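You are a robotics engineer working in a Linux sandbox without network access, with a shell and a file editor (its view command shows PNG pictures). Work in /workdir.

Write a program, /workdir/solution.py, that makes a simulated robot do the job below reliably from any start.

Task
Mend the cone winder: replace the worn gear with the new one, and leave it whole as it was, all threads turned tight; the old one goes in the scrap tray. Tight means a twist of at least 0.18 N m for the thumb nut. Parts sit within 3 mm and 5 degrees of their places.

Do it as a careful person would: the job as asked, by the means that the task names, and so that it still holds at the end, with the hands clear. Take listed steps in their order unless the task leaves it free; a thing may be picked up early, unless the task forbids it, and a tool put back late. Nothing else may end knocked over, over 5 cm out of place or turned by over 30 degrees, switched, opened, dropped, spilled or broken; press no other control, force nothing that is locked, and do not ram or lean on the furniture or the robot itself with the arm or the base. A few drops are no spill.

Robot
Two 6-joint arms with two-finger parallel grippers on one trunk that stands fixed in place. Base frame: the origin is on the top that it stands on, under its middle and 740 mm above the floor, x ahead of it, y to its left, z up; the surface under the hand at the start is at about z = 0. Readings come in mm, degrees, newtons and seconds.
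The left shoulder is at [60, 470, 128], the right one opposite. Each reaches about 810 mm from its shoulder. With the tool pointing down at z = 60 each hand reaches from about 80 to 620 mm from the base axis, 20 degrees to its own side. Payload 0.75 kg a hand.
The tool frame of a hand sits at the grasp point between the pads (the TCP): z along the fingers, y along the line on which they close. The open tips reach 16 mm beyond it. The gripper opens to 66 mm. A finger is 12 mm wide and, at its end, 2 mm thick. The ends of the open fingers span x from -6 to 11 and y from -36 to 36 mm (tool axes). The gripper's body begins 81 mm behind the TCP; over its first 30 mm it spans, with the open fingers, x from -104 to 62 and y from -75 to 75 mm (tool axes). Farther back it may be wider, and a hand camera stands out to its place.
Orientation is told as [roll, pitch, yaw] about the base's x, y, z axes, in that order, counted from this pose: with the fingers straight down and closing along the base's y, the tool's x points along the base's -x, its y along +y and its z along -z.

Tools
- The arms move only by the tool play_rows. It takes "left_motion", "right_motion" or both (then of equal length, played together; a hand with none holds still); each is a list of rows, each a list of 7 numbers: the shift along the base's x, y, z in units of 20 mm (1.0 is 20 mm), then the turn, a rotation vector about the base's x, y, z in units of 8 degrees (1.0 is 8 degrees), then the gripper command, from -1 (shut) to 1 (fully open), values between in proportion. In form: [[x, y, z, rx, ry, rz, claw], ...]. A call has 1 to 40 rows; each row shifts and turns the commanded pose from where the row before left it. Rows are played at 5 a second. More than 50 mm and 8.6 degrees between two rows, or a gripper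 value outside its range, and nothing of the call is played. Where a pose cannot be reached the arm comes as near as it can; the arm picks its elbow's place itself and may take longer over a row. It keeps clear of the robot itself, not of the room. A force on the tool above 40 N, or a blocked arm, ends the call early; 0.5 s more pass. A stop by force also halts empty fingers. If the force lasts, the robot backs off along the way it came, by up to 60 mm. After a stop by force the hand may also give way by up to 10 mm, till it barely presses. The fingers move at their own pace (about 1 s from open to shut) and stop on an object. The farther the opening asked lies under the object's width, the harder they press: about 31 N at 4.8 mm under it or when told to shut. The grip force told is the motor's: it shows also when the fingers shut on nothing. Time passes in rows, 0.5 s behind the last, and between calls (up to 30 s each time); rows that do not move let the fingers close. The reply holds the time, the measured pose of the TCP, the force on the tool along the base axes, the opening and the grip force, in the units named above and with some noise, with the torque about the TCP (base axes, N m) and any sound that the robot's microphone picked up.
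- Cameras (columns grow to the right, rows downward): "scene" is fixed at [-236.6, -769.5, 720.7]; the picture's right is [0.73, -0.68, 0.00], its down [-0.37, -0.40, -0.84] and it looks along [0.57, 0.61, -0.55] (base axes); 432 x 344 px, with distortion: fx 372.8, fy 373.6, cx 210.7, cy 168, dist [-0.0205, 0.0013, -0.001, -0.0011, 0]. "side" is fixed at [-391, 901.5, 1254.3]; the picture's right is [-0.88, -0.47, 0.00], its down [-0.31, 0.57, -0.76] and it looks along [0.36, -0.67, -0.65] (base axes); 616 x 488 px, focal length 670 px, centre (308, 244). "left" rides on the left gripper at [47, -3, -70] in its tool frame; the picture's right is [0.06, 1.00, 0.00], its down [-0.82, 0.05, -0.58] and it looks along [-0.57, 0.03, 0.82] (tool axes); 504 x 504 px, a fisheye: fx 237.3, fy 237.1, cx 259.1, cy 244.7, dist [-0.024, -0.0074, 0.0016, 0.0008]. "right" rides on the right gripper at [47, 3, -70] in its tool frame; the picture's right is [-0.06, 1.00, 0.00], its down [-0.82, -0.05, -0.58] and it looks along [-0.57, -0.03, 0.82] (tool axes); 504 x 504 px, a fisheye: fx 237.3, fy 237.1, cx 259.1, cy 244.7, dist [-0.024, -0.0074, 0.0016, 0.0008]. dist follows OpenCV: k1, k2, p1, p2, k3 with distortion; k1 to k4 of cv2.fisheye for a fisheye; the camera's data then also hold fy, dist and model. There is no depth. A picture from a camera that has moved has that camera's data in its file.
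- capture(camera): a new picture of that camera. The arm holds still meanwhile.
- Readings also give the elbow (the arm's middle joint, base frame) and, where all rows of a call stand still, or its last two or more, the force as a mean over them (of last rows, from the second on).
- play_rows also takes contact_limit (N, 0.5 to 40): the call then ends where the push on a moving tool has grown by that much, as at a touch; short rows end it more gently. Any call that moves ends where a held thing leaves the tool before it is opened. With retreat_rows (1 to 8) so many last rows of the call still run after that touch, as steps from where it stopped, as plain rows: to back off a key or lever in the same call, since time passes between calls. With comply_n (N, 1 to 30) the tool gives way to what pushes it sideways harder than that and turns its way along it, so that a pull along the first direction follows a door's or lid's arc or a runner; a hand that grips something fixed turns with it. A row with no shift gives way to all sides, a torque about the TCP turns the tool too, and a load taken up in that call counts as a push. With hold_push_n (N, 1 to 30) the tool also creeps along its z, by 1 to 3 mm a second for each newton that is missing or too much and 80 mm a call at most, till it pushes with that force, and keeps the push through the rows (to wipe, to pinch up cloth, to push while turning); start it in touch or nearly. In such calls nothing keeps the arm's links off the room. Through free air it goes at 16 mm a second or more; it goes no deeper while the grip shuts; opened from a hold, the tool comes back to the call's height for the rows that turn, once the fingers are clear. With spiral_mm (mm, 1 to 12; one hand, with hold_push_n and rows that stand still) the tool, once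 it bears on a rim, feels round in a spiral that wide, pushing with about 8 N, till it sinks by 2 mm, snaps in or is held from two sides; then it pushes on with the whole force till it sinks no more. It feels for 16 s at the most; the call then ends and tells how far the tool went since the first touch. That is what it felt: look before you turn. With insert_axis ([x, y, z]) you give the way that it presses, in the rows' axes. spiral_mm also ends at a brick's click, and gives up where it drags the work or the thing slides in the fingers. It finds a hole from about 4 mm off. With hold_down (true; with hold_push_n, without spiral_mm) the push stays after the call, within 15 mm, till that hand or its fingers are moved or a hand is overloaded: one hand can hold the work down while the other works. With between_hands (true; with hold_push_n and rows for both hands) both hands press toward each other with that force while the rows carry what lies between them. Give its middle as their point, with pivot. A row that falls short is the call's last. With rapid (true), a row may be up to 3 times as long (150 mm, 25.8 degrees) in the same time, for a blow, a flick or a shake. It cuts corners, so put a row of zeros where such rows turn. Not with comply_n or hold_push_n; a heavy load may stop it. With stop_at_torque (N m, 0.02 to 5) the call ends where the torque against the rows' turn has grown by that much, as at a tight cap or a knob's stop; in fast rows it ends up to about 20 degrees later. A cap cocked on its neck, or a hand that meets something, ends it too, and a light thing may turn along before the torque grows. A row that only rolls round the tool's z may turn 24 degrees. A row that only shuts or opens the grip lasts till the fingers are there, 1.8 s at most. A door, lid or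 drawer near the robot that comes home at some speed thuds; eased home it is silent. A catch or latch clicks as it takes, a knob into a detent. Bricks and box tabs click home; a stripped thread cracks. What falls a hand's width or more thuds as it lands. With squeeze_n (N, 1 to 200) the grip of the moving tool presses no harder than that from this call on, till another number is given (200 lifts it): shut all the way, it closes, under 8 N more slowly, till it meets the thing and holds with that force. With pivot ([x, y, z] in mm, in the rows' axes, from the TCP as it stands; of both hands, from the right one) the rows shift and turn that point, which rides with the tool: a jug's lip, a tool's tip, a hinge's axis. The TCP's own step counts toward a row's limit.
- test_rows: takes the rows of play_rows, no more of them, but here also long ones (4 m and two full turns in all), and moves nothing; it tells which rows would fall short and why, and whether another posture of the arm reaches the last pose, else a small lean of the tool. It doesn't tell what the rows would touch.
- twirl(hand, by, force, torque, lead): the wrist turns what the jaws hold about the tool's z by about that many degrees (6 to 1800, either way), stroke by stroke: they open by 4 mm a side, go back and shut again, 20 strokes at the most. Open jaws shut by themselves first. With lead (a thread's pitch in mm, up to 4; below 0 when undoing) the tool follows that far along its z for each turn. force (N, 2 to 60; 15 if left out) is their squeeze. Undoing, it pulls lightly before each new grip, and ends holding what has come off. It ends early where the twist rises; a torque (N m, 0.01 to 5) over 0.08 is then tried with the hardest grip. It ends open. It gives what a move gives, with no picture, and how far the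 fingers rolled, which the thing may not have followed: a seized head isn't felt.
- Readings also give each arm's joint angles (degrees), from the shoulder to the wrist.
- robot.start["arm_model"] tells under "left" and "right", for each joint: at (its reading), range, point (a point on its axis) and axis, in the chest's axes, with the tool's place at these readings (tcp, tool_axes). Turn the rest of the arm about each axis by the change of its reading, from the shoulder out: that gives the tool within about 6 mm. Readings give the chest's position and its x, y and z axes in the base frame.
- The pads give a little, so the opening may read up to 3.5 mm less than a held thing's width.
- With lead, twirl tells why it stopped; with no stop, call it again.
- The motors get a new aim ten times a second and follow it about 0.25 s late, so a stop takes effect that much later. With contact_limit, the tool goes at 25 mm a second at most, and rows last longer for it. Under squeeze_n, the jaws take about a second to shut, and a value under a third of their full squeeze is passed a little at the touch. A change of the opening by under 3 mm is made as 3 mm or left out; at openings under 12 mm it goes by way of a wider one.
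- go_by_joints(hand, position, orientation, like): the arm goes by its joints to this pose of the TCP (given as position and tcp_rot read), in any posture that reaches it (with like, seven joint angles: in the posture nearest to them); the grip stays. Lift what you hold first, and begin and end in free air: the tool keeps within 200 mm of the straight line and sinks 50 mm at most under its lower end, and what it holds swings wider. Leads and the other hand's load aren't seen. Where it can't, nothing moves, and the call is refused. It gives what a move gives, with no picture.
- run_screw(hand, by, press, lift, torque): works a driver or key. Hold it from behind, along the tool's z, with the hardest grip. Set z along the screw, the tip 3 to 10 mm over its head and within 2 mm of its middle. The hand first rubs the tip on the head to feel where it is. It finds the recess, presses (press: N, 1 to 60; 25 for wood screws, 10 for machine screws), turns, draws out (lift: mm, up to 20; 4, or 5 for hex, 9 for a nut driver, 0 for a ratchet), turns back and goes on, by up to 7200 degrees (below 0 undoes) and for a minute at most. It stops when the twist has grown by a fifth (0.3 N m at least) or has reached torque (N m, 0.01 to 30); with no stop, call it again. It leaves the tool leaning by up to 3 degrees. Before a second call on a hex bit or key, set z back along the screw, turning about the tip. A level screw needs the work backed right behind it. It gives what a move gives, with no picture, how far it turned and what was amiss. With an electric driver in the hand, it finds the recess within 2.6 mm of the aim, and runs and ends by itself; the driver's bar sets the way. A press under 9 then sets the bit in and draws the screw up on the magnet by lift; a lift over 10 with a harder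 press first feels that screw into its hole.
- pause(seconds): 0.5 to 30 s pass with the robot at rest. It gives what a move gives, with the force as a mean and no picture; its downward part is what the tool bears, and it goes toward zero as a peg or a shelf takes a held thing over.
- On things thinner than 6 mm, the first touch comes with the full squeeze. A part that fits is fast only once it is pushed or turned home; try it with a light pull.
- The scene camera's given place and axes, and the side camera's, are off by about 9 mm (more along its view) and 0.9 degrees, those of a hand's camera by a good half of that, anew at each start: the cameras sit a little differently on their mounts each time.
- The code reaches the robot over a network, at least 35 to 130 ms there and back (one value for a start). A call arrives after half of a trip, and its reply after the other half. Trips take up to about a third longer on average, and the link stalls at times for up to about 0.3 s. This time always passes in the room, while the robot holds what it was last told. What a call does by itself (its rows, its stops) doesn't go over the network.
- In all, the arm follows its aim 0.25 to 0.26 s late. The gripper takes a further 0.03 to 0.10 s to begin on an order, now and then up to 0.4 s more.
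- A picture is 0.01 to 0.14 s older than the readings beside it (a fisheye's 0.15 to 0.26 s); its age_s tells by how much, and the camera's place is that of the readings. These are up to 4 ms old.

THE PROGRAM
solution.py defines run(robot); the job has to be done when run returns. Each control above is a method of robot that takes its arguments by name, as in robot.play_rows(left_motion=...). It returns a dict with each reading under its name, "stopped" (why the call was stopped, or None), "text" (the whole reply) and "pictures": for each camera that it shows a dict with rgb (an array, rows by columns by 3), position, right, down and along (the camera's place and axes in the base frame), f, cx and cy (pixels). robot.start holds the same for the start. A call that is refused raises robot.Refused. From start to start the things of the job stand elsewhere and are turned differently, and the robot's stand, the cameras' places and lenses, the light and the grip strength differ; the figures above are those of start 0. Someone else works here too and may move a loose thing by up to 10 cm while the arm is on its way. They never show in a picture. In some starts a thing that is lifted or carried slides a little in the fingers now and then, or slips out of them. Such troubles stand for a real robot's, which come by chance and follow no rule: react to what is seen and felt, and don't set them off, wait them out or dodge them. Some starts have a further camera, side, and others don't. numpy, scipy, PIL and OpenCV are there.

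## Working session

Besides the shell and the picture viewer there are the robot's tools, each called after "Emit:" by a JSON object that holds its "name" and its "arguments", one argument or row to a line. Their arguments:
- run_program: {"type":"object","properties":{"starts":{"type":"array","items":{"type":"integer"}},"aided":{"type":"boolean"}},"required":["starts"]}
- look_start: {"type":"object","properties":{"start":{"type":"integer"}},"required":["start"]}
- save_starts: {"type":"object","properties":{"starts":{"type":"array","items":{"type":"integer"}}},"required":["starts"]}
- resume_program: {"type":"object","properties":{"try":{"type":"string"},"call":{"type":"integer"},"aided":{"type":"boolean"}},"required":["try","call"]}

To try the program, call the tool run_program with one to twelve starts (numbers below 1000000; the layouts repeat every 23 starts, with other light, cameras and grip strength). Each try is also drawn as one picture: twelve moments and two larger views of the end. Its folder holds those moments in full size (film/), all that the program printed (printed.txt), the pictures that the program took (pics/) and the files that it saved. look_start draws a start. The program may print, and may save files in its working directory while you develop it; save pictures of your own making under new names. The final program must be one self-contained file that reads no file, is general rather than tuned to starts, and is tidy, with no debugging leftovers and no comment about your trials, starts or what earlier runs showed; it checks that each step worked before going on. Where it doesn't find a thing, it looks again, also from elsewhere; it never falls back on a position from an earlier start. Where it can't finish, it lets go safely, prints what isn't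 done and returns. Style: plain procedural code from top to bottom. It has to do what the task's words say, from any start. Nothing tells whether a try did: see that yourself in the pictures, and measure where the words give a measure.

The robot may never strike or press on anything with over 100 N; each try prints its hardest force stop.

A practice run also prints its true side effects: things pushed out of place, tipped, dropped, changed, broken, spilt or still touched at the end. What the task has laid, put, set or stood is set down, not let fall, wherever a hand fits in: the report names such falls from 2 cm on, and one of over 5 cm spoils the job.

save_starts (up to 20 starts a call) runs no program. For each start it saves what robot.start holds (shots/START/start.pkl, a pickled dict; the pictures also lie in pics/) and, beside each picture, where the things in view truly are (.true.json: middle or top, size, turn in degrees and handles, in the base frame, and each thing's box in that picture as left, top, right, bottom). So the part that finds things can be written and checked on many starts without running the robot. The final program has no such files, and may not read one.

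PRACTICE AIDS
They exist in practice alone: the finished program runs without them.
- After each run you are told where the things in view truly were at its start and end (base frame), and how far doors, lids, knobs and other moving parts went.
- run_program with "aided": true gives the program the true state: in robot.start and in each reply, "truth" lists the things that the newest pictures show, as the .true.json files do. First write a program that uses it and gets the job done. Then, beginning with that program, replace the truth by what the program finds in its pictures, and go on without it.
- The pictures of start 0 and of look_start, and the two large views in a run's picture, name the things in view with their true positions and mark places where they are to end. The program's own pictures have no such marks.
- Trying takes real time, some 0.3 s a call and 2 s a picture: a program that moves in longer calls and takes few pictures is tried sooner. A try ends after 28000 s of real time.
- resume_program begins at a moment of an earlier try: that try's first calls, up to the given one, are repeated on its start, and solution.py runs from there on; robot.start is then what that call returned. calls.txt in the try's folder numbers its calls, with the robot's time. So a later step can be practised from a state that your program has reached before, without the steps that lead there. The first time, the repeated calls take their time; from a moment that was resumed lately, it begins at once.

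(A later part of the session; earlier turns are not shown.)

```bash
cd /workdir; cat dev/p3_arm.py dev/p4_look.py
```

```text
# ---------------------------------------------------------------- the arms

HANDS = ("left", "right")
DOWN = np.diag([-1.0, 1.0, -1.0, 1.0])
JOINTS = [0, 1, 3, 4, 5, 6]
FRICTION = np.array([0.13, 0.95, 0.45, 0.1, 0.1, 0.15])  # degrees by which each joint trails its aim
SAG = np.array([0, -1.35, -0.1, 0, -0.2, 0])  # degrees by which each joint's aim has to lead it for the arm's weight
POSTURES = np.array([[-90, -90, 22, -80, 10, -180], [180, 120, 170, 80, 170, 180]])  # the joint angles that are used
STIFFNESS = np.array([2.6, 5.0, 6.0, 0.9, 1.4, 0.4])  # N m for each degree more

session = {}  # the robot and its last reply
arms = {}
parts = {}


class Unfinished(Exception):
    """A step of the job could not be done."""


class Mishap(Unfinished):
    """A step went wrong in a way that another attempt may mend."""


def down(position, yaw=0.0, pitch=0.0):
    """The pose of a hand that points down."""
    return pose(position, (0, 0, yaw)) @ pose(turn=(0, pitch, 0)) @ DOWN


def reading(hand, name):
    return np.array(session["reply"][f"{hand}_{name}"], float)


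def read_pose(hand):
    T = pose(reading(hand, "position"))
    T[:3, :3] = Rotation.from_euler("xyz", reading(hand, "tcp_rot"), degrees=True).as_matrix()
    return T @ DOWN


def chain(hand, q):
    """The tool's pose at these joint angles, and how it changes with each."""
    arm, T, axes, points = arms[hand], np.eye(4), [], []
    turns = Rotation.from_rotvec(arm["axes"] * (q - arm["at"])[:, None], degrees=True).as_matrix()
    for axis, point, R in zip(arm["axes"], arm["points"], turns):
        axes.append(T[:3, :3] @ axis)
        points.append(apply(T, point))
        T = T @ np.r_[np.c_[R, point - R @ point], [[0, 0, 0, 1]]]
    T = T @ arm["tool"]
    return T, np.r_[np.radians(np.cross(axes, T[:3, 3] - points)).T, np.transpose(axes)]


def solve(hand, goal, q, damping=0.02):
    """The joint angles near q that bring the tool to the goal."""
    weights = np.array([1, 1, 1, 3, 3, 3.0])
    for _ in range(12):
        T, J = chain(hand, q)
        J = J * weights[:, None]
        step = np.linalg.solve(J.T @ J + damping * np.eye(6), J.T @ (gap(T, goal) * weights))
        q = q + step / max(1.0, np.abs(step).max() / 15)
        if np.abs(step).max() < 0.003:
            break
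    return q


def set_up_arm(hand):
    start = session["reply"]
    model, chest = start["arm_model"][hand], np.array(start["chest position"])
    tool = pose(chest + model["tcp"])
    tool[:3, :3] = Rotation.from_matrix(np.transpose(model["tool_axes"])).as_matrix()
    at = np.array(model["at"])[JOINTS]
    arms[hand] = {
        "range": np.clip(np.array(model["range"])[JOINTS].T + [[3], [-3]], *POSTURES),
        "at": at, "axes": unit(np.array(model["axis"])[JOINTS]), "points": np.array(model["point"])[JOINTS] + chest,
        "tool": tool, "q": at, "aim": at.copy(), "lean": np.zeros(6), "claw": 1.0,
        "offsets": np.zeros(6),
        "mount": inv(read_pose(hand)) @ camera_pose(start["pictures"][hand]),
    }


def use(tool, **arguments):
    """Calls one of the robot's tools and takes in the readings."""
    session["reply"] = getattr(session["robot"], tool)(**arguments)
    for hand in HANDS:
        arms[hand]["q"] = solve(hand, read_pose(hand), reading(hand, "joint angles")[JOINTS])
    return session["reply"]


def hand_pose(hand):
    """Where the hand truly is, in the winder's frame."""
    arm = arms[hand]
    return arm["frame"] @ chain(hand, arm["q"] + arm["offsets"])[0]


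def joints_for(hand, goal, near):
    arm = arms[hand]
    return solve(hand, inv(arm["frame"]) @ goal, near + arm["offsets"]) - arm["offsets"]


def posture(hand, goal):
    """The joint angles for a pose in the room with the elbow up, or None where the arm has none."""
    arm, q = arms[hand], np.array([60.0, 25, 70, 0, 85, 60])
    for _ in range(2):
        T = arm["frame"] @ chain(hand, q + arm["offsets"])[0]
        seen = (inv(T) @ goal)[:3, 0]
        q[5] = wrapped(q[5] + np.degrees(np.arctan2(seen[1], seen[0])))
        q = joints_for(hand, goal, q)
    q[5] = wrapped(q[5])
    miss = gap(arm["frame"] @ chain(hand, q + arm["offsets"])[0], goal)
    return q if size(miss) < 0.5 and (q > arm["range"][0]).all() and (q < arm["range"][1]).all() else None


def row_of(hand, step):
    return [*(np.array(step[:3]) / 20), *(np.array(step[3:]) / 8), arms[hand]["claw"]]


def play(hand, rows, **options):
    for first in range(0, len(rows), 40):
        reply = use("play_rows", **{hand + "_motion": [[float(v) for v in row] for row in rows[first:first + 40]]}, **options)
        if reply["stopped"]:
            break
    return reply["stopped"]


def steer(hand, path, free=True, force=(0, 0, 0), **options):
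    """Takes the arm through these joint angles, one set a row. Each joint's aim leads it by what its friction holds
    back, and by what it takes to build up this force (N) along the way. A move in free air teaches the leads."""
    arm = arms[hand]
    first, aim, lean = arm["q"], arm["aim"], arm["lean"]
    sag = aim - first - lean
    T, rows, mark, heading = chain(hand, aim)[0], [], first, np.zeros(6)
    torques = np.degrees(chain(hand, first + arm["offsets"])[1][:3]).T @ (np.array(force) @ arm["frame"][:3, :3]) / 1000
    for number, q in enumerate(path):
        going = np.abs(q - mark) > 0.04
        heading = np.where(going, np.sign(q - mark), heading)
        mark = np.where(going, q, mark)
        lean = np.where(going & (free | (heading * lean < FRICTION)), heading * FRICTION, lean)
        aim = q + sag + lean + torques / STIFFNESS * (number + 1) / len(path)
        following = chain(hand, aim)[0]
        step = gap(T, following)
        pieces = int(max(size(step[:3]) / 48, size(step[3:]) / 8.4)) + 1
        rows += [row_of(hand, step / pieces)] * pieces
        T = following
    stopped = play(hand, rows, **options)
    if stopped:
        arm["aim"], arm["lean"] = arm["q"], -sag
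        return stopped
    lead = aim - arm["q"] - sag
    if free:
        belief = np.where(np.abs(q - first) > 3, 1.0, 0.35 * (heading * (arm["q"] - first) > 0.15))
        lead += belief * (heading * FRICTION - lead)
    arm["aim"], arm["lean"] = aim, lead
    return None


def follow(hand, poses, **options):
    path = [arms[hand]["q"]]
    for goal in poses:
        path.append(joints_for(hand, goal, path[-1]))
    return steer(hand, path[1:], **options)


def line(hand, start, goal, speed):
    """Poses along the straight way, at most speed mm apart and closer at both ends. The wrist keeps to its range."""
    step, rolls = gap(start, goal), np.zeros(2)
    if size(step[3:]) > 60:
        ends = [posture(hand, T) for T in (start, goal)]
        rolls = np.array([arms[hand]["q"][5] if q is None else q[5] for q in ends])
        start = start @ pose(turn=-rolls[0] * Z)
        step = gap(start, goal @ pose(turn=-rolls[1] * Z))
    count = max(size(step[:3]) / speed, (size(step[3:]) + abs(rolls[1] - rolls[0])) / 6)
    if count <= 1:
        return [goal]
    share = np.linspace(0, 1, int(np.ceil(1.25 * count)) + 2)[1:]
    share -= 0.25 * np.sin(2 * np.pi * share) / (2 * np.pi)
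    return [moved(start, step * s) @ pose(turn=(rolls[0] + s * (rolls[1] - rolls[0])) * Z) for s in share]


def go(hand, *goals, speed=28.0):
    """Moves through free air, by way of each goal in turn."""
    path, start = [], hand_pose(hand)
    for goal in goals:
        path += line(hand, start, goal, speed)
        start = goal
    stopped = follow(hand, path)
    if stopped:
        raise Mishap(f"the {hand} arm was stopped on its way ({stopped})")


def levers(hand, at):
    """Where a point of the tool's frame is, and how each joint shifts it and turns the tool, for each degree."""
    arm = arms[hand]
    T, J = chain(hand, arm["q"] + arm["offsets"])
    R = arm["frame"][:3, :3]
    swings = np.cross(np.radians(J[3:].T), T[:3, :3] @ at).T
    return apply(arm["frame"] @ T, at), np.r_[R @ (J[:3] + swings), R @ J[3:]]


def sink(hand, depth, free=True):
    """Lowers the hand by the shoulder alone. Friction locks the other joints, so it does not stray sideways."""
    step = -depth / levers(hand, np.zeros(3))[1][2, 1] * np.eye(6)[1]
    count = int(abs(depth) / 2.5) + 2
    return steer(hand, [arms[hand]["q"] + step * (number + 1) / count for number in range(count)], free)


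def trim(hand, goal, at, short=0.0, across=0.45, along=1.3, about=1.5):
    """Brings a point of the tool's frame to its place at the goal, or so many mm short of it on the shoulder's arc.

    The shoulder sets the height and the wrist the rest. The joints stick and then jump by a mm or more, so a joint
    that is a little off backs away and comes again, till the point is near enough.
    """
    used, back_off = [1, 3, 4, 5], np.array([0, 0.5, 0, 0.7, 0.7, 1.0])
    for attempt in range(24):
        point, J = levers(hand, at)
        miss = np.r_[apply(goal, at) - point, gap(hand_pose(hand), goal)[5]]
        step = np.zeros(6)
        step[used] = np.linalg.solve(J[np.ix_([0, 1, 2, 5], used)], miss)
        step[1] += short / J[2, 1]
        errors = np.linalg.norm(J[:3], axis=0) * np.abs(step) / (1 + 0.04 * attempt)
        astray = size(errors[3:5]) > across
        wanted = np.r_[0, errors[1] > along, 0, astray & (errors[3:5] > 0.6 * across), abs(miss[3]) > about * (1 + 0.04 * attempt)]
        if not wanted.any():
            log("trim", attempt, errors[[1, 3, 4]], miss)
            return
        away = np.sign(step) * np.r_[1, -np.sign(step[1]) * np.sign(J[2, 1]), np.ones(4)] * back_off * (np.abs(step) < back_off)
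        stopped = steer(hand, [arms[hand]["q"] + wanted * shift for shift in (step - away, step - away, step)])
        if stopped:
            raise Mishap(f"the {hand} arm was stopped ({stopped})")
    log("trim failed", errors, miss)


def arrive(hand, goal, at, short=0.0, **limits):
    """Comes down on a pose from just above it, finely."""
    arm = arms[hand]
    q = joints_for(hand, goal, arm["q"])
    q[1] += (short + 6) / levers(hand, at)[1][2, 1]
    above = arm["frame"] @ chain(hand, q + arm["offsets"])[0]
    if hand_pose(hand)[2, 3] > above[2, 3] + 14:
        go(hand, raised(above, 9), speed=16)
    for _ in range(3):
        go(hand, above, speed=5)
        miss = gap(hand_pose(hand), above)
        if size(miss[:2]) < 2.5 and size(miss[3:]) < 0.9:
            break
    trim(hand, goal, at, short, **limits)


def set_opening(hand, width, squeeze=200):
    arms[hand]["claw"] = float(np.clip(width / 33 - 1, -1, 1))
    play(hand, [row_of(hand, np.zeros(6))], squeeze_n=squeeze)
    return float(reading(hand, "width"))


def swing(hand, goal):
    """Goes through free air by the joints. After that the commanded pose is known exactly."""
    arm = arms[hand]
    aim = joints_for(hand, goal, arm["q"]) + SAG
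    T = chain(hand, aim)[0]
    orientation = Rotation.from_matrix((T @ DOWN)[:3, :3]).as_euler("xyz", degrees=True)
    use("go_by_joints", hand=hand, position=T[:3, 3].tolist(), orientation=orientation.tolist(),
        like=np.insert(aim, 2, 0).tolist())
    arm["aim"], arm["lean"] = aim, aim - arm["q"] - SAG


def lean_on(hand, lean, rows=2, **options):
    """Lets each joint's aim lead it by this much, beyond what the arm's weight takes."""
    arm = arms[hand]
    sag = arm["aim"] - arm["q"] - arm["lean"]
    aims = np.linspace(arm["aim"], arm["q"] + sag + lean, rows + 1)
    poses = [chain(hand, aim)[0] for aim in aims]
    stopped = play(hand, [row_of(hand, gap(A, B)) for A, B in zip(poses, poses[1:])], **options)
    arm["aim"] = arm["q"] if stopped else aims[-1]
    arm["lean"] = arm["aim"] - arm["q"] - sag
    return stopped


def relax(hand):
    """Lets the arm rest where it is, pushing on nothing."""
    lean_on(hand, np.zeros(6))


def roll(hand, angle, speed=20.0, **options):
    """Turns the wrist's last joint alone; above 0 is clockwise, seen from behind the hand."""
    arm = arms[hand]
    return lean_on(hand, arm["lean"] + [0, 0, 0, 0, 0, angle], int(np.ceil(abs(angle) / speed)), **options)


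# ---------------------------------------------------------------- seeing where the hands and the parts are


def prepare(pic):
    pic = dict(pic)
    pic["image"] = pic["rgb"].astype(np.float32)
    return pic


def project_any(pic, points):
    """Pixels of points in the frame of any camera, and whether they are in its picture."""
    if pic.get("model") == "fisheye":
        pixels = project(pic, points)
        return pixels, in_view(pic, pixels, 3)
    flat = points[..., :2] / np.maximum(points[..., 2:], 1)
    flat = flat * (1 + pic.get("dist", [0])[0] * np.minimum((flat ** 2).sum(-1, keepdims=True), 2))
    pixels = flat * [pic["f"], pic.get("fy", pic["f"])] + [pic["cx"], pic["cy"]]
    return pixels, (pixels > 0).all(-1) & (pixels < np.array(pic["rgb"].shape[1::-1]) - 1).all(-1)


def guess_winder(pictures, around, span, yaws):
    """The pose in the base frame at which the winder's teal base and red crank best match the pictures."""
    inner = [(x, y, 30) for x in (-46, -38, 38, 46) for y in range(-90, 135, 14) if abs(x) > 40 or abs(y + 55) < 25]
    outer = [(x, y, 22) for x in (-62, 62) for y in range(-90, 135, 14)]
    outer += [(x, y, 22) for x in range(-40, 41, 16) for y in (-113, 153)]
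    crank = [(0, y, 94) for y in (66, 72, 78, 90, 98)]
    points = np.array(inner + outer + crank, float)
    offsets = np.arange(-span, span + 1, 6.0)
    shifts = np.stack(np.meshgrid(offsets, offsets, [0.0]), -1).reshape(-1, 1, 3)
    scores = np.zeros((len(yaws), len(shifts)))
    for pic in pictures:
        tone = tones(cv2.GaussianBlur(pic["rgb"], (0, 0), 1.0))
        teal = np.clip((-tone[..., 1] - 0.25) / 0.2, 0, 1) * (np.abs(tone[..., 2]) < 0.25)
        red = np.clip((tone[..., 1] - 0.45) / 0.25, 0, 1)
        maps = [cv2.GaussianBlur(m.astype(np.float32), (0, 0), blur) for m, blur in ((teal, 2), (red, 4))]
        for number, yaw in enumerate(yaws):
            placed = apply(around @ pose(turn=(0, 0, yaw)), points) + shifts
            pixels, seen = project_any(pic, apply(inv(camera_pose(pic)), placed))
            teal, red = [sample(m, pixels) * seen for m in maps]
            scores[number] += teal[:, :len(inner)].mean(1) - teal[:, len(inner):-len(crank)].mean(1)
            scores[number] += 0.3 * red[:, -len(crank):].mean(1)
    number, best = np.unravel_index(scores.argmax(), scores.shape)
    return moved(around @ pose(turn=(0, 0, yaws[number])), shifts[best, 0])


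def snap(hand):
    """A picture from a hand's camera, with the room's pose in it as the arm's joints tell it."""
    time.sleep(0.4)  # a picture is older than the readings beside it, so the arm has to stand for a moment
    reply = session["robot"].capture(camera=hand)
    pic = prepare(reply["pictures"][hand])
    pic["hand"], pic["tool"] = hand, inv(arms[hand]["mount"])
    pic["fingers"] = finger_shape(float(reading(hand, "width")))
    arms[hand]["q"] = solve(hand, camera_pose(pic) @ inv(arms[hand]["given mount"]), arms[hand]["q"])
    pic["room"] = pic["tool"] @ inv(hand_pose(hand))
    return pic


def frame_of(holder):
    """The pose in the room of what a part can be on: the room itself, a hand or another part."""
    if holder == "room":
        return np.eye(4)
    return hand_pose(holder) if holder in HANDS else frame_of(parts[holder]["on"]) @ parts[holder]["pose"]


def note(name, holder, T):
    """Remembers that a part is on this holder, at pose T in the room."""
    parts[name] = {"on": holder, "pose": inv(frame_of(holder)) @ T}


def other(hand):
    return HANDS[1 - HANDS.index(hand)]


def scene_of(pic):
    """What a picture is expected to show."""
    hand = pic["hand"]
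    scene = {name: (SHAPES[name], pic["room"] @ frame_of(name)) for name in parts}
    scene.update({name: (SHAPES[name], pic["tool"] @ part["pose"]) for name, part in parts.items() if part["on"] == hand})
    scene[hand] = (pic["fingers"], pic["tool"])
    scene[other(hand)] = (finger_shape(float(reading(other(hand), "width"))), pic["room"] @ hand_pose(other(hand)))
    return scene


def modelled(hand, q, errors):
    """The hand's pose as its camera would tell it, given the errors of the joints' readings, of the arm's place and
    of the camera's mount; and how that pose changes with each error."""
    frame = moved(arms[hand]["first frame"], errors[6:12])
    T, J = chain(hand, q + errors[:6])
    T, R, one, nil = frame @ T, frame[:3, :3], np.eye(3), np.zeros((3, 3))
    lever = np.radians(np.cross(one, T[:3, 3] - frame[:3, 3])).T
    J = np.block([[R @ J[:3], one, lever, T[:3, :3], nil], [R @ J[3:], nil, one, nil, T[:3, :3]]])
    return T @ pose(errors[12:15], errors[15:]), J


def calibrate():
    """Finds both arms' errors and the winder's place on the board from all sightings so far, by a Kalman filter."""
    spread = [2, 2, 2, 3.5, 3, 2.5, 50, 50, 3, 0.3, 0.3, 5, 0.4, 0.3, 0.4, 0.2, 0.2, 0.2]
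    places = {"left": slice(3, 21), "right": slice(21, 39)}
    for _ in range(3):
        known, state, doubt = session["errors"], np.zeros(39), np.diag(np.r_[0.4, 0.4, 0.1, spread, spread] ** 2)
        for hand, q, seen, base, noise, drift in session["sightings"]:
            doubt[:3, :3] += drift ** 2 * np.diag([1, 1, 0.2])
            doubt[places[hand], places[hand]][:6, :6] += 0.008 ** 2 * np.eye(6)
            G = np.zeros((9, 39))
            G[:3, :3] = np.eye(3)
            T, G[3:, places[hand]] = modelled(hand, q, known[places[hand]])
            miss = np.r_[base - known[:3], gap(T, seen)] - G @ (state - known)
            expected = G @ doubt @ G.T
            oddness = max(1.0, miss @ np.linalg.solve(expected + noise, miss) / 20)
            gain = doubt @ G.T @ inv(expected + oddness * noise)
            state, doubt = state + gain @ miss, doubt - gain @ G @ doubt
        session["errors"] = state
    parts["base"]["pose"] = pose((*state[:2], 0), state[2] * Z)
    for hand, place in places.items():
        arm, errors = arms[hand], state[place]
        arm["offsets"], arm["frame"] = errors[:6], moved(arm["first frame"], errors[6:12])
        arm["mount"] = pose(errors[12:15], errors[15:]) @ arm["finger mount"]


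def look(hand, reaches=(6, 3, 2, 2), spread=(3, 3, 3, 0.7, 0.7, 0.7), base_spread=1.5):
    """Takes a picture and learns from the board and the winder in it where the hand and the winder truly are."""
    pic = snap(hand)
    scene = scene_of(pic)
    winder = ["base"] + [name for name, part in parts.items() if part["on"] == "base"]
    outside = [name for name in scene if name != hand and parts.get(name, {}).get("on") != hand]
    movers = [(winder, pic["room"] @ pose(frame_of("base")[:3, 3]), base_spread * np.array([1, 1, 0, 0, 0, 0.5])),
              (outside, pic["room"] @ pose(hand_pose(hand)[:3, 3]), spread)]
    landmarks = ["board", "base"] + [name for name in winder if name in session["untouched"]]
    scene, quality, doubt = fit(pic, scene, landmarks, movers, reaches)
    count = sum(count for count, _ in quality.values())
    pic["located"] = count >= 80 and count >= 0.55 * sum(count / share for count, share in quality.values() if count)
    pic["winder seen"] = pic["located"] and quality["base"][0] >= 40 and quality["base"][1] >= 0.55
    camera = inv(scene["board"][1])
    base = gap(np.eye(4), camera @ scene["base"][1])[[0, 1, 5]]
    log("look", hand, " ".join(f"{n[:2]}{c}/{s:.2f}" for n, (c, s) in quality.items()), gap(hand_pose(hand), camera @ pic["tool"]), hand_pose(hand)[:3, 3].round(), base, session["errors"][:3])
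    if pic["located"]:
        signs, floor = np.r_[np.ones(3), -np.ones(6)], np.array([0.3, 0.3, 0.1, 0.25, 0.25, 0.25, 0.06, 0.06, 0.04])
        noise = doubt * np.outer(signs, signs) + np.diag(floor ** 2)
        shift = base - session["errors"][:3]
        pushed = pic["winder seen"] and shift @ np.linalg.solve(noise[:3, :3], shift) > 16
        seen = camera @ inv(arms[hand]["finger mount"])
        session["sightings"].append((hand, arms[hand]["q"], seen, base, noise, 30 if pushed else session["drift"]))
        session["drift"] = 0.03
        calibrate()
        pic["tool"] = inv(arms[hand]["mount"])
        pic["room"] = pic["tool"] @ inv(hand_pose(hand))
    keep(pic)
    return pic


def find_mount(hand, pic):
    """Finds how the camera sits on the hand from the fingers' outline."""
    given = inv(arms[hand]["given mount"])
    backdrop = [slab("mat", (0, 0), (3000, 3000), 1, [(0, 200), (0, 210)], step=1e4, trust=0)]

    def fitted(T, spread, reaches):
        scene = {hand: (pic["fingers"], T), "backdrop": (backdrop, given)}
        scene, quality, _ = fit(pic, scene, [hand], [([hand], T, spread)], reaches)
        return (*quality[hand], scene[hand][1])

    shifts = np.r_[np.zeros((1, 3)), 5 * np.eye(3), -5 * np.eye(3)]
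    tries = [fitted(given @ pose(shift), (4, 4, 4, 0.1, 0.1, 0.1), (14, 8, 4, 2)) for shift in shifts]
    count, share, T = fitted(max(tries, key=lambda found: found[0])[2], (2, 2, 2, 0.3, 0.3, 0.3), (4, 2, 2))
    log("mount", hand, count, round(share, 2), gap(arms[hand]["given mount"], inv(T)))
    if share > 0.7:
        arms[hand]["mount"] = arms[hand]["finger mount"] = inv(T)
    return share > 0.7


def get_bearings(hand, views):
    """Calibrates a hand's camera and its arm from pictures of the winder at these poses."""
    arm, mounted, found = arms[hand], False, 0
    swing(hand, views[0])
    for view in views:
        go(hand, view)
        if found:
            found += look(hand, (14, 8, 4, 2, 2), (8, 8, 8, 2, 2, 2), 0.5)["winder seen"]
            continue
        pic = snap(hand)
        mounted = mounted or find_mount(hand, pic)
        if mounted:
            frame, winder = arm["frame"], guess_winder([pic], inv(arm["first frame"]), 66, np.arange(-10, 11, 2.5))
            arm["frame"] = inv(winder) @ camera_pose(pic) @ inv(arm["mount"]) @ inv(chain(hand, arm["q"])[0])
            found = int(look(hand, (20, 14, 10, 6, 3, 2), (20, 20, 20, 4, 4, 4), 0.5)["located"])
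            arm["frame"] = arm["frame"] if found else frame
    if found < 2:
        raise Unfinished(f"the {hand} camera did not find the winder")


# ---------------------------------------------------------------- finding the loose parts


def tooth_phase(pic, T):
    """The turn about its axis that puts the teeth of a gear at pose T (camera's frame) on those in the picture."""
    a = np.radians(np.arange(0, 360, 1.0))
    ring = apply(T, np.c_[32 * np.cos(a), 32 * np.sin(a), np.full(360, 8.0)])
    level = tones(sample(pic["image"], project(pic, ring)[None]))[0, :, 0]
    return np.degrees(np.angle(((level - level.mean()) * np.exp(32j * a)).sum())) / 32


def refit(pic, name, guess, about, spread, reaches=(6, 3, 2, 2)):
    """Fits a part near a guess of its pose. spread is in the axes of the frame about; both are given in the room.

    Returns how many points of its outline fit, their share of all, and its pose.
    """
    scene, frame = scene_of(pic), pic["room"] @ about
    scene[name] = (SHAPES[name], pic["room"] @ guess)
    scene, quality, _ = fit(pic, scene, [name], [([name], frame, spread)], reaches)
    if name in TOOTHED:
        T = scene[name][1] @ pose(turn=tooth_phase(pic, scene[name][1]) * Z)
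        scene[name] = (TOOTHED[name], T)
        scene, quality, _ = fit(pic, scene, [name], [([name], T, (0, 0, 0, 0, 0, 3)), ([name], frame, spread)], (3, 2, 2))
    return (*quality[name], inv(pic["room"]) @ scene[name][1])


def corners_of(name):
    return np.concatenate([s["corners"] for s in SHAPES[name]])


def middle_of(name, T):
    corners = corners_of(name)
    return apply(T, (corners.min(0) + corners.max(0)) / 2)


def ground_at(x, y, leave_out):
    """The height of what a thing would lie on at this place."""
    above = inv(pose((x, y, 500)))
    scene = {name: (SHAPES[name], above @ frame_of(name)) for name in parts if name != leave_out and not holder_of(name)}
    return max(0.0, 500 - cast(scene, -Z[None])[0][0])


def holder_of(name):
    return parts[name]["on"] if name in parts and parts[name]["on"] in HANDS else None


def resting(name, place, tilt=(0, 0, 0), yaw=0.0):
    """The pose of a part that lies with its middle over this place."""
    T = pose(turn=yaw * Z) @ pose(turn=tilt)
    T = moved(T, np.r_[place[:2] - middle_of(name, T)[:2], 0])
    return raised(T, ground_at(*place[:2], name) - apply(T, corners_of(name))[:, 2].min())


def fit_lying(pic, name, guess, reaches=(8, 4, 2, 2)):
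    """Fits a part that lies about. A gear may lean on something; the other parts are taken to lie as guessed."""
    spread = (4, 4, 3, 6, 6, 0) if name in TOOTHED else (4, 4, 0.4, 0.3, 0.3, 4)
    return refit(pic, name, guess, pose(middle_of(name, guess)), spread, reaches)


def convincing(name, count, share):
    return count >= 20 and share >= (0.42 if name == "worn gear" else 0.55)


def confirm(pic, name):
    """Whether a part still lies about where it was. If so, its pose is brought up to date."""
    count, share, T = fit_lying(pic, name, frame_of(name))
    log("confirm", name, count, round(share, 2), T[:3, 3], T[:3, 2] * 57.3, gap(frame_of(name), T))
    if convincing(name, count, share):
        note(name, "room", T)
    return convincing(name, count, share)


def search(pic, name, around, radius):
    """Looks for a part by its colour and its outline, in every way that it can lie, within a radius of a place."""
    rows, cols = pic["rgb"].shape[:2]
    pixels = np.stack(np.meshgrid(np.arange(0, cols, 2.0), np.arange(0, rows, 2.0)), -1)
    directions = rays(pic, pixels)
    scene = {thing: entry for thing, entry in scene_of(pic).items() if thing != name}
    _, paint, thing = [a.reshape(pixels.shape[:2]) for a in cast(scene, directions.reshape(-1, 3))]
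    own = SHAPES[name][0]["paint"]
    odd = tones(cv2.GaussianBlur(pic["image"], (0, 0), 0.8)[::2, ::2]) - PAINT_TONES[paint]
    odd -= np.median(odd[thing == "board"], axis=0) if (thing == "board").sum() > 500 else 0
    contrast = PAINT_TONES[own] - PAINT_TONES[paint]
    strength = np.maximum((contrast ** 2).sum(-1), 0.02)
    along = (odd * contrast).sum(-1) / strength
    astray = np.sqrt(((odd - along[..., None] * contrast) ** 2).sum(-1) / strength)
    likeness = np.clip(np.minimum(along, 1.2) - 0.5 * astray, 0, 1) * in_view(pic, pixels, 4) * ~np.isin(thing, HANDS)
    likeness = likeness.astype(np.float32)

    camera = inv(pic["room"])
    half = np.ptp(corners_of(name), axis=0)

    def place_at(direction, height):
        way = direction @ camera[:3, :3].T
        return camera[:3, 3] + way * ((height - camera[2, 3]) / np.minimum(way[..., 2], -0.05))[..., None]

    places = place_at(directions, MAT_Z + half.min() / 2)
    blur = 0.15 * np.median(half) * pic["f"] / camera[2, 3]
    smooth = cv2.GaussianBlur(likeness, (0, 0), blur) - 0.7 * cv2.GaussianBlur(likeness, (0, 0), 3 * blur)
    peaks = (smooth == cv2.dilate(smooth, np.ones((15, 15)))) & (smooth > 0.08)
    peaks &= np.linalg.norm(places[..., :2] - around[:2], axis=-1) < radius
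    guesses = []
    for row, col in sorted(np.argwhere(peaks), key=lambda peak: -smooth[tuple(peak)])[:5]:
        width = int(0.75 * half.max() * pic["f"] / size(places[row, col] - camera[:3, 3]) / 2) + 3
        padded = np.pad(likeness, 2 * width)
        window = directions[np.clip(np.arange(row - width, row + width + 1), 0, len(pixels) - 1)]
        window = window[:, np.clip(np.arange(col - width, col + width + 1), 0, pixels.shape[1] - 1)]
        for tilt, yaws in RESTS[name]:
            for yaw in yaws:
                T = resting(name, places[row, col], tilt, yaw)
                paints = cast({name: (SHAPES[name], pic["room"] @ T)}, window.reshape(-1, 3))[1]
                template = (paints == own).reshape(window.shape[:2]).astype(np.float32)
                match = cv2.matchTemplate(padded[row:row + 4 * width + 1, col:col + 4 * width + 1], template, cv2.TM_CCOEFF_NORMED)
                _, score, _, best = cv2.minMaxLoc(match)
                middle = middle_of(name, T)
                pixel = project(pic, apply(pic["room"], middle)) + 2.0 * (np.array(best) - width)
                guesses.append((score, place_at(rays(pic, pixel), middle[2]), tilt, yaw))
    fits = []
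    for score, place, tilt, yaw in sorted(guesses, key=lambda guess: -guess[0])[:5]:
        count, share, T = fit_lying(pic, name, resting(name, place, tilt, yaw), (8, 6, 4, 2, 2))
        log("search", name, round(score, 2), place, tilt, yaw, count, round(share, 2), T[:3, 3], T[:3, 2] * 57.3)
        if score > 0.45 and convincing(name, count, share):
            fits.append((score + share, T))
    if fits:
        note(name, "room", max(fits, key=lambda found: found[0])[1])
    return bool(fits)
```

```bash
cd /workdir; cat dev/p5_handle.py dev/p6_job.py dev/hooks.py dev/mk.sh dev/dk.py
```

```text
# ---------------------------------------------------------------- moving among the things

TIP = np.array([3.6, 0, 16.0])  # the middle of the fingertips in the tool's frame
TABLE = [slab("wood", (0, 0), (900, 900), 0.1, [(0, -50), (0, 0)], step=1e4)]
SHOVED = 1.5  # by how many mm the winder may have slid on the board when it was touched
USUAL_YAW = {"left": 90.0, "right": -85.0}


def tips(place, yaw, pitch=0.0):
    """The pose of a hand whose fingertips are at this place."""
    return down(place, yaw, pitch) @ pose(-TIP)


def yaw_of(T):
    return float(np.degrees(np.arctan2(-T[0, 1], T[1, 1])))


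def separation(one, two, least):
    """How far apart two things are at least, if that is less than least. Each is given by its solids and its pose."""
    T = inv(one[1]) @ two[1]
    back, middles, radii = inv(T), apply(T, [b["middle"] for b in two[0]]), np.array([b["radius"] for b in two[0]])
    for a in one[0]:
        for number in np.flatnonzero(np.linalg.norm(middles - a["middle"], axis=1) - radii - a["radius"] < least):
            b = two[0][number]
            apart = [((apply(M, far["corners"]) @ near["normals"].T).min(0) - near["offsets"]).max()
                     for near, far, M in ((a, b, T), (b, a, back))]
            least = min(least, max(apart))
    return least


def is_clear(hand, poses, margin, width=None, leave_out=None):
    """Whether the hand, with what it holds, keeps this far from everything else at all these poses."""
    own = [(finger_shape(width or float(reading(hand, "width"))), np.eye(4))]
    own += [(SHAPES[name], part["pose"]) for name, part in parts.items() if part["on"] == hand]
    things = [(SHAPES[name], frame_of(name)) for name in parts if name not in ("board", leave_out) and holder_of(name) != hand]
    things += [(TABLE, np.eye(4)), (finger_shape(float(reading(other(hand), "width"))), hand_pose(other(hand)))]
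    return all(separation((solids, T @ local), thing, margin) >= margin for T in poses for solids, local in own for thing in things)


def within_reach(hand, *poses):
    return all(posture(hand, T) is not None for T in poses)


def travel(hand, goal):
    """Goes to a pose by the lowest way that keeps clear of everything: up, across and down."""
    start = hand_pose(hand)
    for margin in (14, 7):
        for height in np.arange(max(start[2, 3], goal[2, 3]), 280, 10):
            ends = [raised(T, height - T[2, 3]) for T in (start, goal)]
            if is_clear(hand, ends, margin) and is_clear(hand, line(hand, *ends, 18), margin):
                if height < max(start[2, 3], goal[2, 3]) + 1 or within_reach(hand, *ends):
                    log("travel", hand, start[:3, 3].round(), goal[:3, 3].round(), round(yaw_of(goal)), "at", round(height))
                    return go(hand, *[T for T, end in zip(ends, (start, goal)) if height > end[2, 3] + 1], goal)
                break
    raise Unfinished(f"the {hand} hand has no clear way")


def stand_aside(hand):
    travel(hand, down((20, 230 if hand == "left" else -230, 195), USUAL_YAW[hand] / 2))


def lower(hand, goal, speed=4.0):
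    """Lowers the hand straight to a pose, giving way to what it meets. Returns how far above it the hand stays."""
    stopped = follow(hand, line(hand, hand_pose(hand), goal, speed), free=False)
    if stopped:
        raise Mishap(f"the {hand} arm was stopped on its way down ({stopped})")
    return hand_pose(hand)[2, 3] - goal[2, 3]


def touch_down(hand, goal):
    """Lowers the hand till it, or what it holds, bears on what is expected at this pose."""
    for depth in (2, 5, 8):
        if lower(hand, raised(goal, -depth)) > 1.5:
            return True
    return False


# ---------------------------------------------------------------- taking and putting the parts

ROUND = ("worn gear", "new gear", "nut", "head")
GRIPS = {  # where the fingertips go in the part's frame, the opening before, and the opening when it is held
    "worn gear": ((0, 0, 11), 44, 20.5), "new gear": ((0, 0, 11), 44, 20.5), "bridge": ((0, 22, 2.5), 50, 29.4),
    "nut": ((0, 0, 4), 44, 25.4), "head": ((0, 0, 9.5), 56, 34.8), "crank": ((0, 0, 7), 44, 25.0),
}


def view_of(hand, place, height):
    """A pose within reach from which the hand's camera looks down on a place, or on one as near to it as it can."""
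    shoulder = apply(arms[hand]["frame"], arms[hand]["points"][1])
    for share in np.arange(0, 0.7, 0.08):
        for turn in (0, 45, -45, 90, -90, 180):
            above = np.r_[place[:2] + share * (shoulder[:2] - place[:2]), height]
            view = down(above, USUAL_YAW[hand] + turn) @ pose((-35, 0, 0))
            if within_reach(hand, view, raised(view, 25)) and is_clear(hand, [view], 15):
                return view
    return None


def locate(hand, name):
    """Looks for a part that lies about: where it was last, around there, and then all over the hand's side."""
    side = 1 if hand == "left" else -1
    places = [np.array([x, side * y]) for x, y in ((-20, 210), (20, 330), (110, 130), (-90, 90), (90, 0), (-80, 330))]
    if name in parts:
        last = middle_of(name, frame_of(name))[:2]
        places = [last + shift for shift in ((0, 0), (-60, 60), (60, -60), (60, 60), (-60, -60))] + places
    set_opening(hand, 66)
    for place in places:
        view = view_of(hand, place, 130)
        view = view_of(hand, place, 180) if view is None else view
        if view is None:
            continue
        travel(hand, view)
        pic = look(hand)
        if name in parts and confirm(pic, name):
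            return
        if search(pic, name, place, 150):
            return
    raise Unfinished(f"the {name} was not found")


def choose_grip(hand, name):
    """A pose of the hand in a part's frame, as upright as may be, that is within reach and clear of other things."""
    (point, opening, _), T = GRIPS[name], frame_of(name)
    yaws = np.arange(0, 360, 15) + USUAL_YAW[hand] - yaw_of(T) if name in ROUND else [USUAL_YAW[hand], -USUAL_YAW[hand]]
    grips = [(tips(point, yaw, pitch), abs(pitch)) for yaw in yaws for pitch in range(-45, 46, 15)]

    def awkwardness(entry):
        at = T @ entry[0]
        return max(angle_between(at[:3, 2], -Z), entry[1]) + 0.1 * abs(wrapped(yaw_of(at) - USUAL_YAW[hand]))

    grips = [grip for grip, _ in sorted(grips, key=awkwardness) if angle_between((T @ grip)[:3, 2], -Z) < 58]
    for margin, count in ((7, 24), (2, len(grips))):
        for grip in grips[:count]:
            way = [T @ grip @ pose(-back * Z) for back in (0, 20, 45)]
            if is_clear(hand, way, margin, opening, name) and within_reach(hand, way[0], way[-1]):
                return grip
    raise Unfinished(f"the {hand} hand cannot get at the {name}")


def close_on(hand, name, grip):
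    """Comes down on a part, checking on the way where it is, and shuts the fingers on it."""
    _, opening, width = GRIPS[name]
    set_opening(hand, opening)
    travel(hand, frame_of(name) @ grip @ pose(-55 * Z))
    for back in (55, 20):
        if back < 55:
            go(hand, frame_of(name) @ grip @ pose(-back * Z), speed=14)
        pic = look(hand)
        if parts[name]["on"] == "room" and not confirm(pic, name):
            raise Mishap(f"the {name} is not where it was")
    arrive(hand, frame_of(name) @ grip, TIP, across=0.8)
    relax(hand)
    found = set_opening(hand, 0)
    status(hand, "shut " + name)
    if abs(found - width) > 2.5:
        set_opening(hand, opening)
        raise Mishap(f"the fingers shut to {found:.0f} mm on the {name}")
    if parts[name]["on"] == "base":
        session["drift"] = SHOVED
    T = inv(hand_pose(hand)) @ frame_of(name)
    parts[name] = {"on": hand, "pose": moved(T, -apply(T, GRIPS[name][0])[1] * Y)}
    session["untouched"].discard(name)


def fit_held(pic, name):
    """Fits a held part where it was in the fingers; failing that, also slid and turned between them."""
    before = frame_of(name)
    about = hand_pose(pic["hand"]) @ pose(TIP - 4 * Z)
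    best = refit(pic, name, before, about, (1.5, 0.5, 1.5, 0.7, 2, 0.7))
    if best[1] < 0.7:
        slides = [pose((x, 0, z), (0, tilt, 0)) for x in (0, -7, 7) for z in (0, 6) for tilt in (0, -9, 9, -20, 20)]
        fits = [refit(pic, name, about @ slide @ inv(about) @ before, about, (4, 0.5, 4, 1, 7, 1), (12, 6, 3, 2, 2))
                for slide in slides]
        found = max(fits, key=lambda found: found[1] * min(found[0], 60))
        best = found if found[1] > best[1] + 0.1 else best
    return best


def check_grip(hand, name):
    """Looks how a part sits in the fingers, and where the hand is."""
    if abs(reading(hand, "width") - GRIPS[name][2]) > 4:
        raise Mishap(f"the {name} has slipped out of the fingers")
    count, share, T = fit_held(look(hand), name)
    log("grip", name, count, round(share, 2), gap(parts[name]["pose"], inv(hand_pose(hand)) @ T))
    note(name, hand, T)


def carrying(hand, name, T, yaw):
    """The hand's pose that puts the held part at pose T; a round part is turned so that the hand has this yaw."""
    back = inv(parts[name]["pose"])
    return T @ pose(turn=(yaw - yaw_of(T @ back) if name in ROUND else 0) * Z) @ back


def let_go(hand, name, holder):
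    relax(hand)
    note(name, holder, frame_of(name))
    set_opening(hand, GRIPS[name][1])
    go(hand, hand_pose(hand) @ pose(-35 * Z), speed=12)


def set_down(hand, name, goal):
    """Carries the held part to where the hand has this pose, till it bears."""
    local = parts[name]["pose"]
    travel(hand, raised(goal, 16))
    check_grip(hand, name)
    goal = goal @ local @ inv(parts[name]["pose"])
    go(hand, raised(goal, 4), speed=5)
    if not touch_down(hand, goal):
        raise Mishap(f"the {name} did not come to rest")
    status(hand, "down " + name)


def parking_place(hand, name):
    """The hand's pose that stands the held part on a free place of the board."""
    side, tilt = 1 if hand == "left" else -1, RESTS[name][0][0]
    wished = {"head": (110, -160), "nut": (105, -85), "crank": (-10, 205), "bridge": (130, 120)}.get(name, (-10, side * 180))
    shifts = [(x, y) for x in range(-150, 61, 15) for y in range(-120, 121, 15)]
    yaws = [yaw_of(hand_pose(hand))] + [USUAL_YAW[hand] + turn for turn in (0, 90, -90, 180)]
    for shift in sorted(shifts, key=size):
        T = resting(name, np.add(wished, shift), tilt)
        x, y = apply(T, corners_of(name))[:, :2].T
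        if x.min() < -68 or x.max() > 198 or y.max() > 272 or abs(apply(T, corners_of(name))[:, 2].min() - MAT_Z) > 1:
            continue
        for yaw in yaws if name in ROUND else [0]:
            goal = carrying(hand, name, T, yaw)
            if is_clear(hand, [raised(goal, 12)], 20, GRIPS[name][1]) and within_reach(hand, goal, raised(goal, 80)):
                return goal
    raise Unfinished(f"there is no free place for the {name}")


def park(hand, name):
    set_down(hand, name, parking_place(hand, name))
    let_go(hand, name, "room")


def fetch(hand, name):
    """Takes a part that lies about."""
    if holder_of(name) != hand:
        locate(hand, name)
        close_on(hand, name, choose_grip(hand, name))
    go(hand, raised(hand_pose(hand), 12), speed=6)
    check_grip(hand, name)


ENTRIES = {"new gear": 46, "bridge": 21, "nut": 11, "head": 15, "crank": 15}  # where each meets its pin, over its seat
FEELING = [(0, 0)] + [radius * np.array([np.cos(a), np.sin(a)]) for radius in (1.2, 2.4) for a in np.arange(6) * np.pi / 3]


def height_over_seat(name):
    return (frame_of(name) - SEATS[name])[2, 3]


def seating(hand, name, yaw, height, shift=(0, 0)):
    return carrying(hand, name, moved(frame_of("base") @ SEATS[name], np.r_[shift, height]), yaw)


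def thread(hand, name, yaw):
    """Brings the held part's hole over the end of its pin or shaft and a few mm down it."""
    entry = ENTRIES[name]
    travel(hand, seating(hand, name, yaw, entry + 20))
    check_grip(hand, name)
    arrive(hand, seating(hand, name, yaw, entry), parts[name]["pose"][:3, 3], 9, across=1.2, along=2)
    for shift in FEELING:
        check_grip(hand, name)
        trim(hand, seating(hand, name, yaw, entry, shift), parts[name]["pose"][:3, 3], 3, about=0.4 if name == "bridge" else 1.5)
        log("over", name, gap(frame_of("base") @ SEATS[name], frame_of(name))[:5]); truth(name, "base")
        for _ in range(2):
            if height_over_seat(name) > entry - 2.5:
                sink(hand, height_over_seat(name) - entry + 4, free=False)
                log("sunk", name, gap(frame_of("base") @ SEATS[name], frame_of(name))[:5], reading(hand, "force"))
        truth(name, "base")
        if height_over_seat(name) < entry - 2:
            return
        relax(hand)
        sink(hand, -4)
    raise Mishap(f"the {name} did not go onto its pin")


# ---------------------------------------------------------------- the steps of the job


def begin(robot):
    """Finds the winder and calibrates both arms on it."""
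    seated = ["worn gear", "bridge", "nut", "head", "crank"]
    session.update(robot=robot, reply=robot.start, untouched=set(seated[1:]), errors=np.zeros(39), sightings=[], drift=0.03)
    parts.update({name: {"on": "room", "pose": np.eye(4)} for name in ("board", "base")})
    parts.update({name: {"on": "base", "pose": SEATS[name]} for name in seated})
    winder = guess_winder(list(robot.start["pictures"].values()), pose((260, 20, 0)), 180, np.arange(-30, 31, 5))
    for hand in HANDS:
        set_up_arm(hand)
        mount = arms[hand]["mount"]
        arms[hand].update({"frame": inv(winder), "first frame": inv(winder), "given mount": mount, "finger mount": mount})
    go("left", down((60, 230, 215)))
    get_bearings("right", [down((20, -70, 200)), down((20, -70, 190), -45), down((0, -90, 190), -85, 25),
                           down((0, -70, 185), 60), down((0, -80, 185), 170)])
    stand_aside("right")
    get_bearings("left", [down((20, 40, 215)), down((0, 60, 190), -100), down((20, 60, 190), 45), down((0, 40, 175), 85, 20)])


def steady_winder(hand):
    """Presses the winder down by its nut, since it is light enough to come up with what is pulled off it."""
    goal = frame_of("base") @ (tips((0, 4, 84.6), 85, 20) if hand == "left" else tips((0, -4, 85.5), -85, 35))
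    set_opening(hand, 16)
    travel(hand, raised(goal, 18))
    look(hand)
    arrive(hand, raised(goal, 3), TIP, across=1.5, along=2)
    if not touch_down(hand, goal):
        raise Mishap(f"the {hand} hand did not meet the nut")
    follow(hand, [hand_pose(hand)] * 2, free=False, force=(0, 0, -12))
    status(hand, "steady")


def pull_off(hand, name, pitch):
    """Pulls the head or the crank off its shaft and stands it on the board."""
    if parts[name]["on"] == "base":
        steady_winder(other(hand))
        close_on(hand, name, tips(GRIPS[name][0], USUAL_YAW[hand], pitch))
        start = hand_pose(hand)
        for height, force in ((26, 12), (38, 0), (50, 0)):
            follow(hand, line(hand, hand_pose(hand), raised(start, height if force else hand_pose(hand)[2, 3] - start[2, 3] + 12), 5), free=False, force=force * Z)
            status(hand, "pull"); truth(name, "base")
            if hand_pose(hand)[2, 3] > start[2, 3] + 18:
                break
        check_grip(hand, name)
        truth(name, "base")
        relax(other(hand))
        go(other(hand), hand_pose(other(hand)) @ pose(-60 * Z), speed=14)
        stand_aside(other(hand))
    else:
        fetch(hand, name)
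    park(hand, name)


NUT_GRIP = (0, 0, 20)  # the wrist rolls about the line through the TCP, so that has to be on the nut's axis


def nut_grip(hand, height, roll_angle):
    """The pose of a hand that grips the nut at this height over its seat, with the wrist's last joint at this angle."""
    T = frame_of("base") @ raised(SEATS["nut"], height)
    return T @ down(NUT_GRIP, USUAL_YAW[hand] + posture(hand, T @ down(NUT_GRIP, USUAL_YAW[hand]))[5] - roll_angle)


def take_nut_off(hand):
    """Undoes the nut stroke by stroke till it follows a light pull, and stands it on the board."""
    if parts["nut"]["on"] == "base":
        session["untouched"].discard("nut")
        set_opening(hand, 40)
        travel(hand, raised(nut_grip(hand, 0, 165), 25))
        look(hand)
        for stroke in range(12):
            height = min(1.15 * stroke, 7)
            (trim if stroke else arrive)(hand, nut_grip(hand, height, 165), 10 * Z, across=0.7, along=1.8, about=5)
            relax(hand)
            set_opening(hand, 0)
            status(hand, "shut")
            roll(hand, -330)
            status(hand, "rolled"); truth("nut")
            parts["nut"]["pose"] = raised(SEATS["nut"], min(height + 1.15, 7))
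            if stroke >= 6:
                start = hand_pose(hand)
                sink(hand, -3.5, free=False)
                status(hand, "pull")
                if hand_pose(hand)[2, 3] > start[2, 3] + 2:
                    break
            relax(hand)
            set_opening(hand, 40)
            roll(hand, 330)
            session["drift"] = SHOVED
            look(hand)
        else:
            raise Unfinished("the nut does not come off")
        parts["nut"] = {"on": hand, "pose": inv(start) @ frame_of("nut")}
        session["drift"] = SHOVED
        go(hand, raised(start, 16), speed=5)
        check_grip(hand, "nut")
    else:
        fetch(hand, "nut")
    park(hand, "nut")


def lift_off(hand, name):
    """Lifts a loose part off the pin and the shafts."""
    if parts[name]["on"] == "base":
        close_on(hand, name, choose_grip(hand, name))
        start = hand_pose(hand)
        for height in (6, 16, 32, 55)[:3 if name == "bridge" else 4]:
            lower(hand, raised(start, height))
            status(hand, "lift")
    fetch(hand, name)


def take_bridge_off(hand):
    lift_off(hand, "bridge")
    set_down(hand, "bridge", parking_place(hand, "bridge"))
    relax(hand)


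def scrap_worn_gear(hand):
    lift_off(hand, "worn gear")
    tray = frame_of("tray") @ pose((0, 0, 4))
    set_down(hand, "worn gear", carrying(hand, "worn gear", tray, USUAL_YAW[hand]))
    let_go(hand, "worn gear", "room")


def fit_loose(hand, name):
    """Puts the new gear or the bridge in its place."""
    fetch(hand, name)
    thread(hand, name, USUAL_YAW[hand])
    for height in np.arange(ENTRIES[name] - 12, 3, -12):
        lower(hand, seating(hand, name, USUAL_YAW[hand], height))
        status(hand, "in")
    touch_down(hand, seating(hand, name, USUAL_YAW[hand], 0))
    log("seated", name, gap(frame_of("base") @ SEATS[name], frame_of(name))); truth(name, "base")
    session["drift"] = SHOVED
    let_go(hand, name, "base")
    parts[name]["pose"] = SEATS[name]


def persist(step, *arguments):
    return step(*arguments)


def run(robot):
    persist(begin, robot)
    persist(locate, "right", "new gear")
    persist(locate, "right", "tray")
    persist(pull_off, "right", "head", 30)
    persist(pull_off, "left", "crank", 10)
    persist(stand_aside, "left")
    persist(take_nut_off, "right")
    persist(stand_aside, "right")
    persist(take_bridge_off, "left")
    persist(scrap_worn_gear, "right")
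    persist(fit_loose, "right", "new gear")
    persist(stand_aside, "right")
    persist(fit_loose, "left", "bridge")
    persist(stand_aside, "left")


import pickle
np.set_printoptions(precision=2, suppress=True, linewidth=200)
KEPT = []
DEV = {"from": None, "step": 0, "truth": True, "until": None}
def log(*a):
    print(f"[{session['reply']['clock']:.0f}]", *a)
def keep(pic):
    n = len(KEPT); KEPT.append(n)
    d = {k: v for k, v in pic.items() if k not in ("image", "fingers", "rgb")}
    d["png"] = cv2.imencode(".png", pic["rgb"])[1]
    d["width"] = float(reading(pic["hand"], "width")); d["parts"] = {k: dict(v) for k, v in parts.items()}; d["clock"] = session["reply"]["clock"]
    d["widths"] = {h: float(reading(h, "width")) for h in HANDS}; d["untouched"] = set(session["untouched"]); d["q"] = arms[pic["hand"]]["q"]; d["hands"] = {h: hand_pose(h) for h in HANDS}; d["truth"] = session["reply"].get("truth")
    pickle.dump(d, open(f"k{session['reply']['clock']:06.1f}_{n}.pkl", "wb"))
def status(hand, tag=""):
    r = session["reply"]; T = hand_pose(hand)
    log(tag, hand, T[:3, 3], turn_of(T @ inv(DOWN)), "F", r[hand + "_force"], "M", r[hand + "_moment"], "w", r[hand + "_width"], r[hand + "_grasp_force"], r["stopped"], [l for l in r["text"].split("\n") if not l.startswith(("left_", "right_", "chest", "clock", "left joints", "right joints", "truth"))])
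def truth(*names):
    if "truth" not in session["robot"].start or not DEV["truth"]: return
    r = session["robot"].capture(camera="side" if "side" in session["robot"].start["pictures"] or DEV.get("side") else "scene")
    for t in r.get("truth", {"things": []})["things"] if isinstance(r.get("truth"), dict) else r.get("truth", []):
        if "centre" in t and any(n in t["name"] for n in names): log("TRUE", t["name"], t["centre"], t.get("yaw"), t.get("tilt"))
def save_state(tag):
    pickle.dump((arms, parts, {k: v for k, v in session.items() if k not in ("robot", "reply")}), open(f"state_{tag}.pkl", "wb")); log("STATE", tag, session["reply"]["clock"])
TRACE = []
_use = use
def use(tool, **arguments):
    r = _use(tool, **arguments)
    TRACE.append({"tool": tool, "args": arguments, "reply": {k: v for k, v in r.items() if k not in ("pictures", "truth")}, "q": {h: arms[h]["q"].copy() for h in HANDS}, "true": {h: hand_pose(h) for h in HANDS}, "aim": {h: arms[h]["aim"].copy() for h in HANDS}})
    return r
def save_trace():
    pickle.dump((TRACE, arms), open("trace.pkl", "wb"))
def load_state(robot, path):
    session.update(robot=robot, reply=robot.start)
    a, p, *s = pickle.load(open(path, "rb")); arms.update(a); parts.update(p); session.update(*s)
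_persist = persist
def persist(step, *arguments):
    DEV["step"] += 1
    if DEV["from"] and DEV["step"] <= DEV["from"][1]: return
    if DEV["until"] and DEV["step"] > DEV["until"]: return
    if step is not begin: log("STEP", DEV["step"], step.__name__, *arguments)
    _persist(step, *arguments); save_state(DEV["step"])
_run = run
def run(robot):
    if DEV["from"]: load_state(robot, f"/workdir/runs/{DEV['from'][0]}/state_{DEV['from'][1]}.pkl")
    try: _run(robot)
    finally: save_trace()
def mean_force(hand):
    play(hand, [row_of(hand, np.zeros(6))] * 3); return session["reply"].get(hand + "_mean force")
#!/bin/bash
# mk.sh [extra.py ...]; env FROM="run step", UNTIL=step
cd /workdir; cat dev/p1_vision.py dev/p2_shapes.py dev/p3_arm.py dev/p4_look.py dev/p5_handle.py dev/p6_job.py dev/hooks.py > solution.py
if [ -n "$FROM" ]; then set -- "$@"; r=${FROM% *}; s=${FROM#* }; echo "DEV['from'] = ('$r', $s)" >> solution.py
  t=$(grep "STATE $s " runs/$r/printed.txt | awk '{print $4}'); echo "resume $r call $(awk -v t=$t '$2<=t+0.051{n=$1}END{print n}' runs/$r/calls.txt)"; fi
if [ -n "$UNTIL" ]; then echo "DEV['until'] = $UNTIL" >> solution.py; fi
for f in "$@"; do cat $f >> solution.py; done
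python3 -m py_compile solution.py && rm -rf __pycache__
import sys; sys.path.insert(0,"/workdir/dev")
from dv import *
import pickle,glob
for f in ('p2_shapes','p3_arm','p4_look','p5_handle','p6_job'): exec(open(f'/workdir/dev/{f}.py').read())
def loadk(path):
    d=pickle.load(open(path,'rb')); d['rgb']=cv2.imdecode(d['png'],1); d['image']=d['rgb'].astype(np.float32); d['name']=path
    d['fingers']=finger_shape(d['width']); return d
def ks(run): return sorted(glob.glob(f'/workdir/runs/{run}/k*.pkl'))
def plane(pic,T,z,x0,x1,y0,y1,res=0.125):
    xs=np.arange(x0,x1,res); ys=np.arange(y0,y1,res); P=np.stack(np.meshgrid(xs,ys,[z]),-1)[:,:,0]
    return sample(pic['rgb'],project(pic,apply(T,P)))[:,:,::-1].copy()

def log(*a): print(*a)
def keep(p): pass
def enter(p):
    """make the offline state equal to that of picture p"""
    global hand_pose, reading
    parts.clear(); parts.update({k:dict(v) for k,v in p['parts'].items()}); session['untouched']=p.get('seated',p.get('untouched',set()))
    hand_pose=lambda h:p['hands'][h]
    reading=lambda h,n:p['widths'][h]
```

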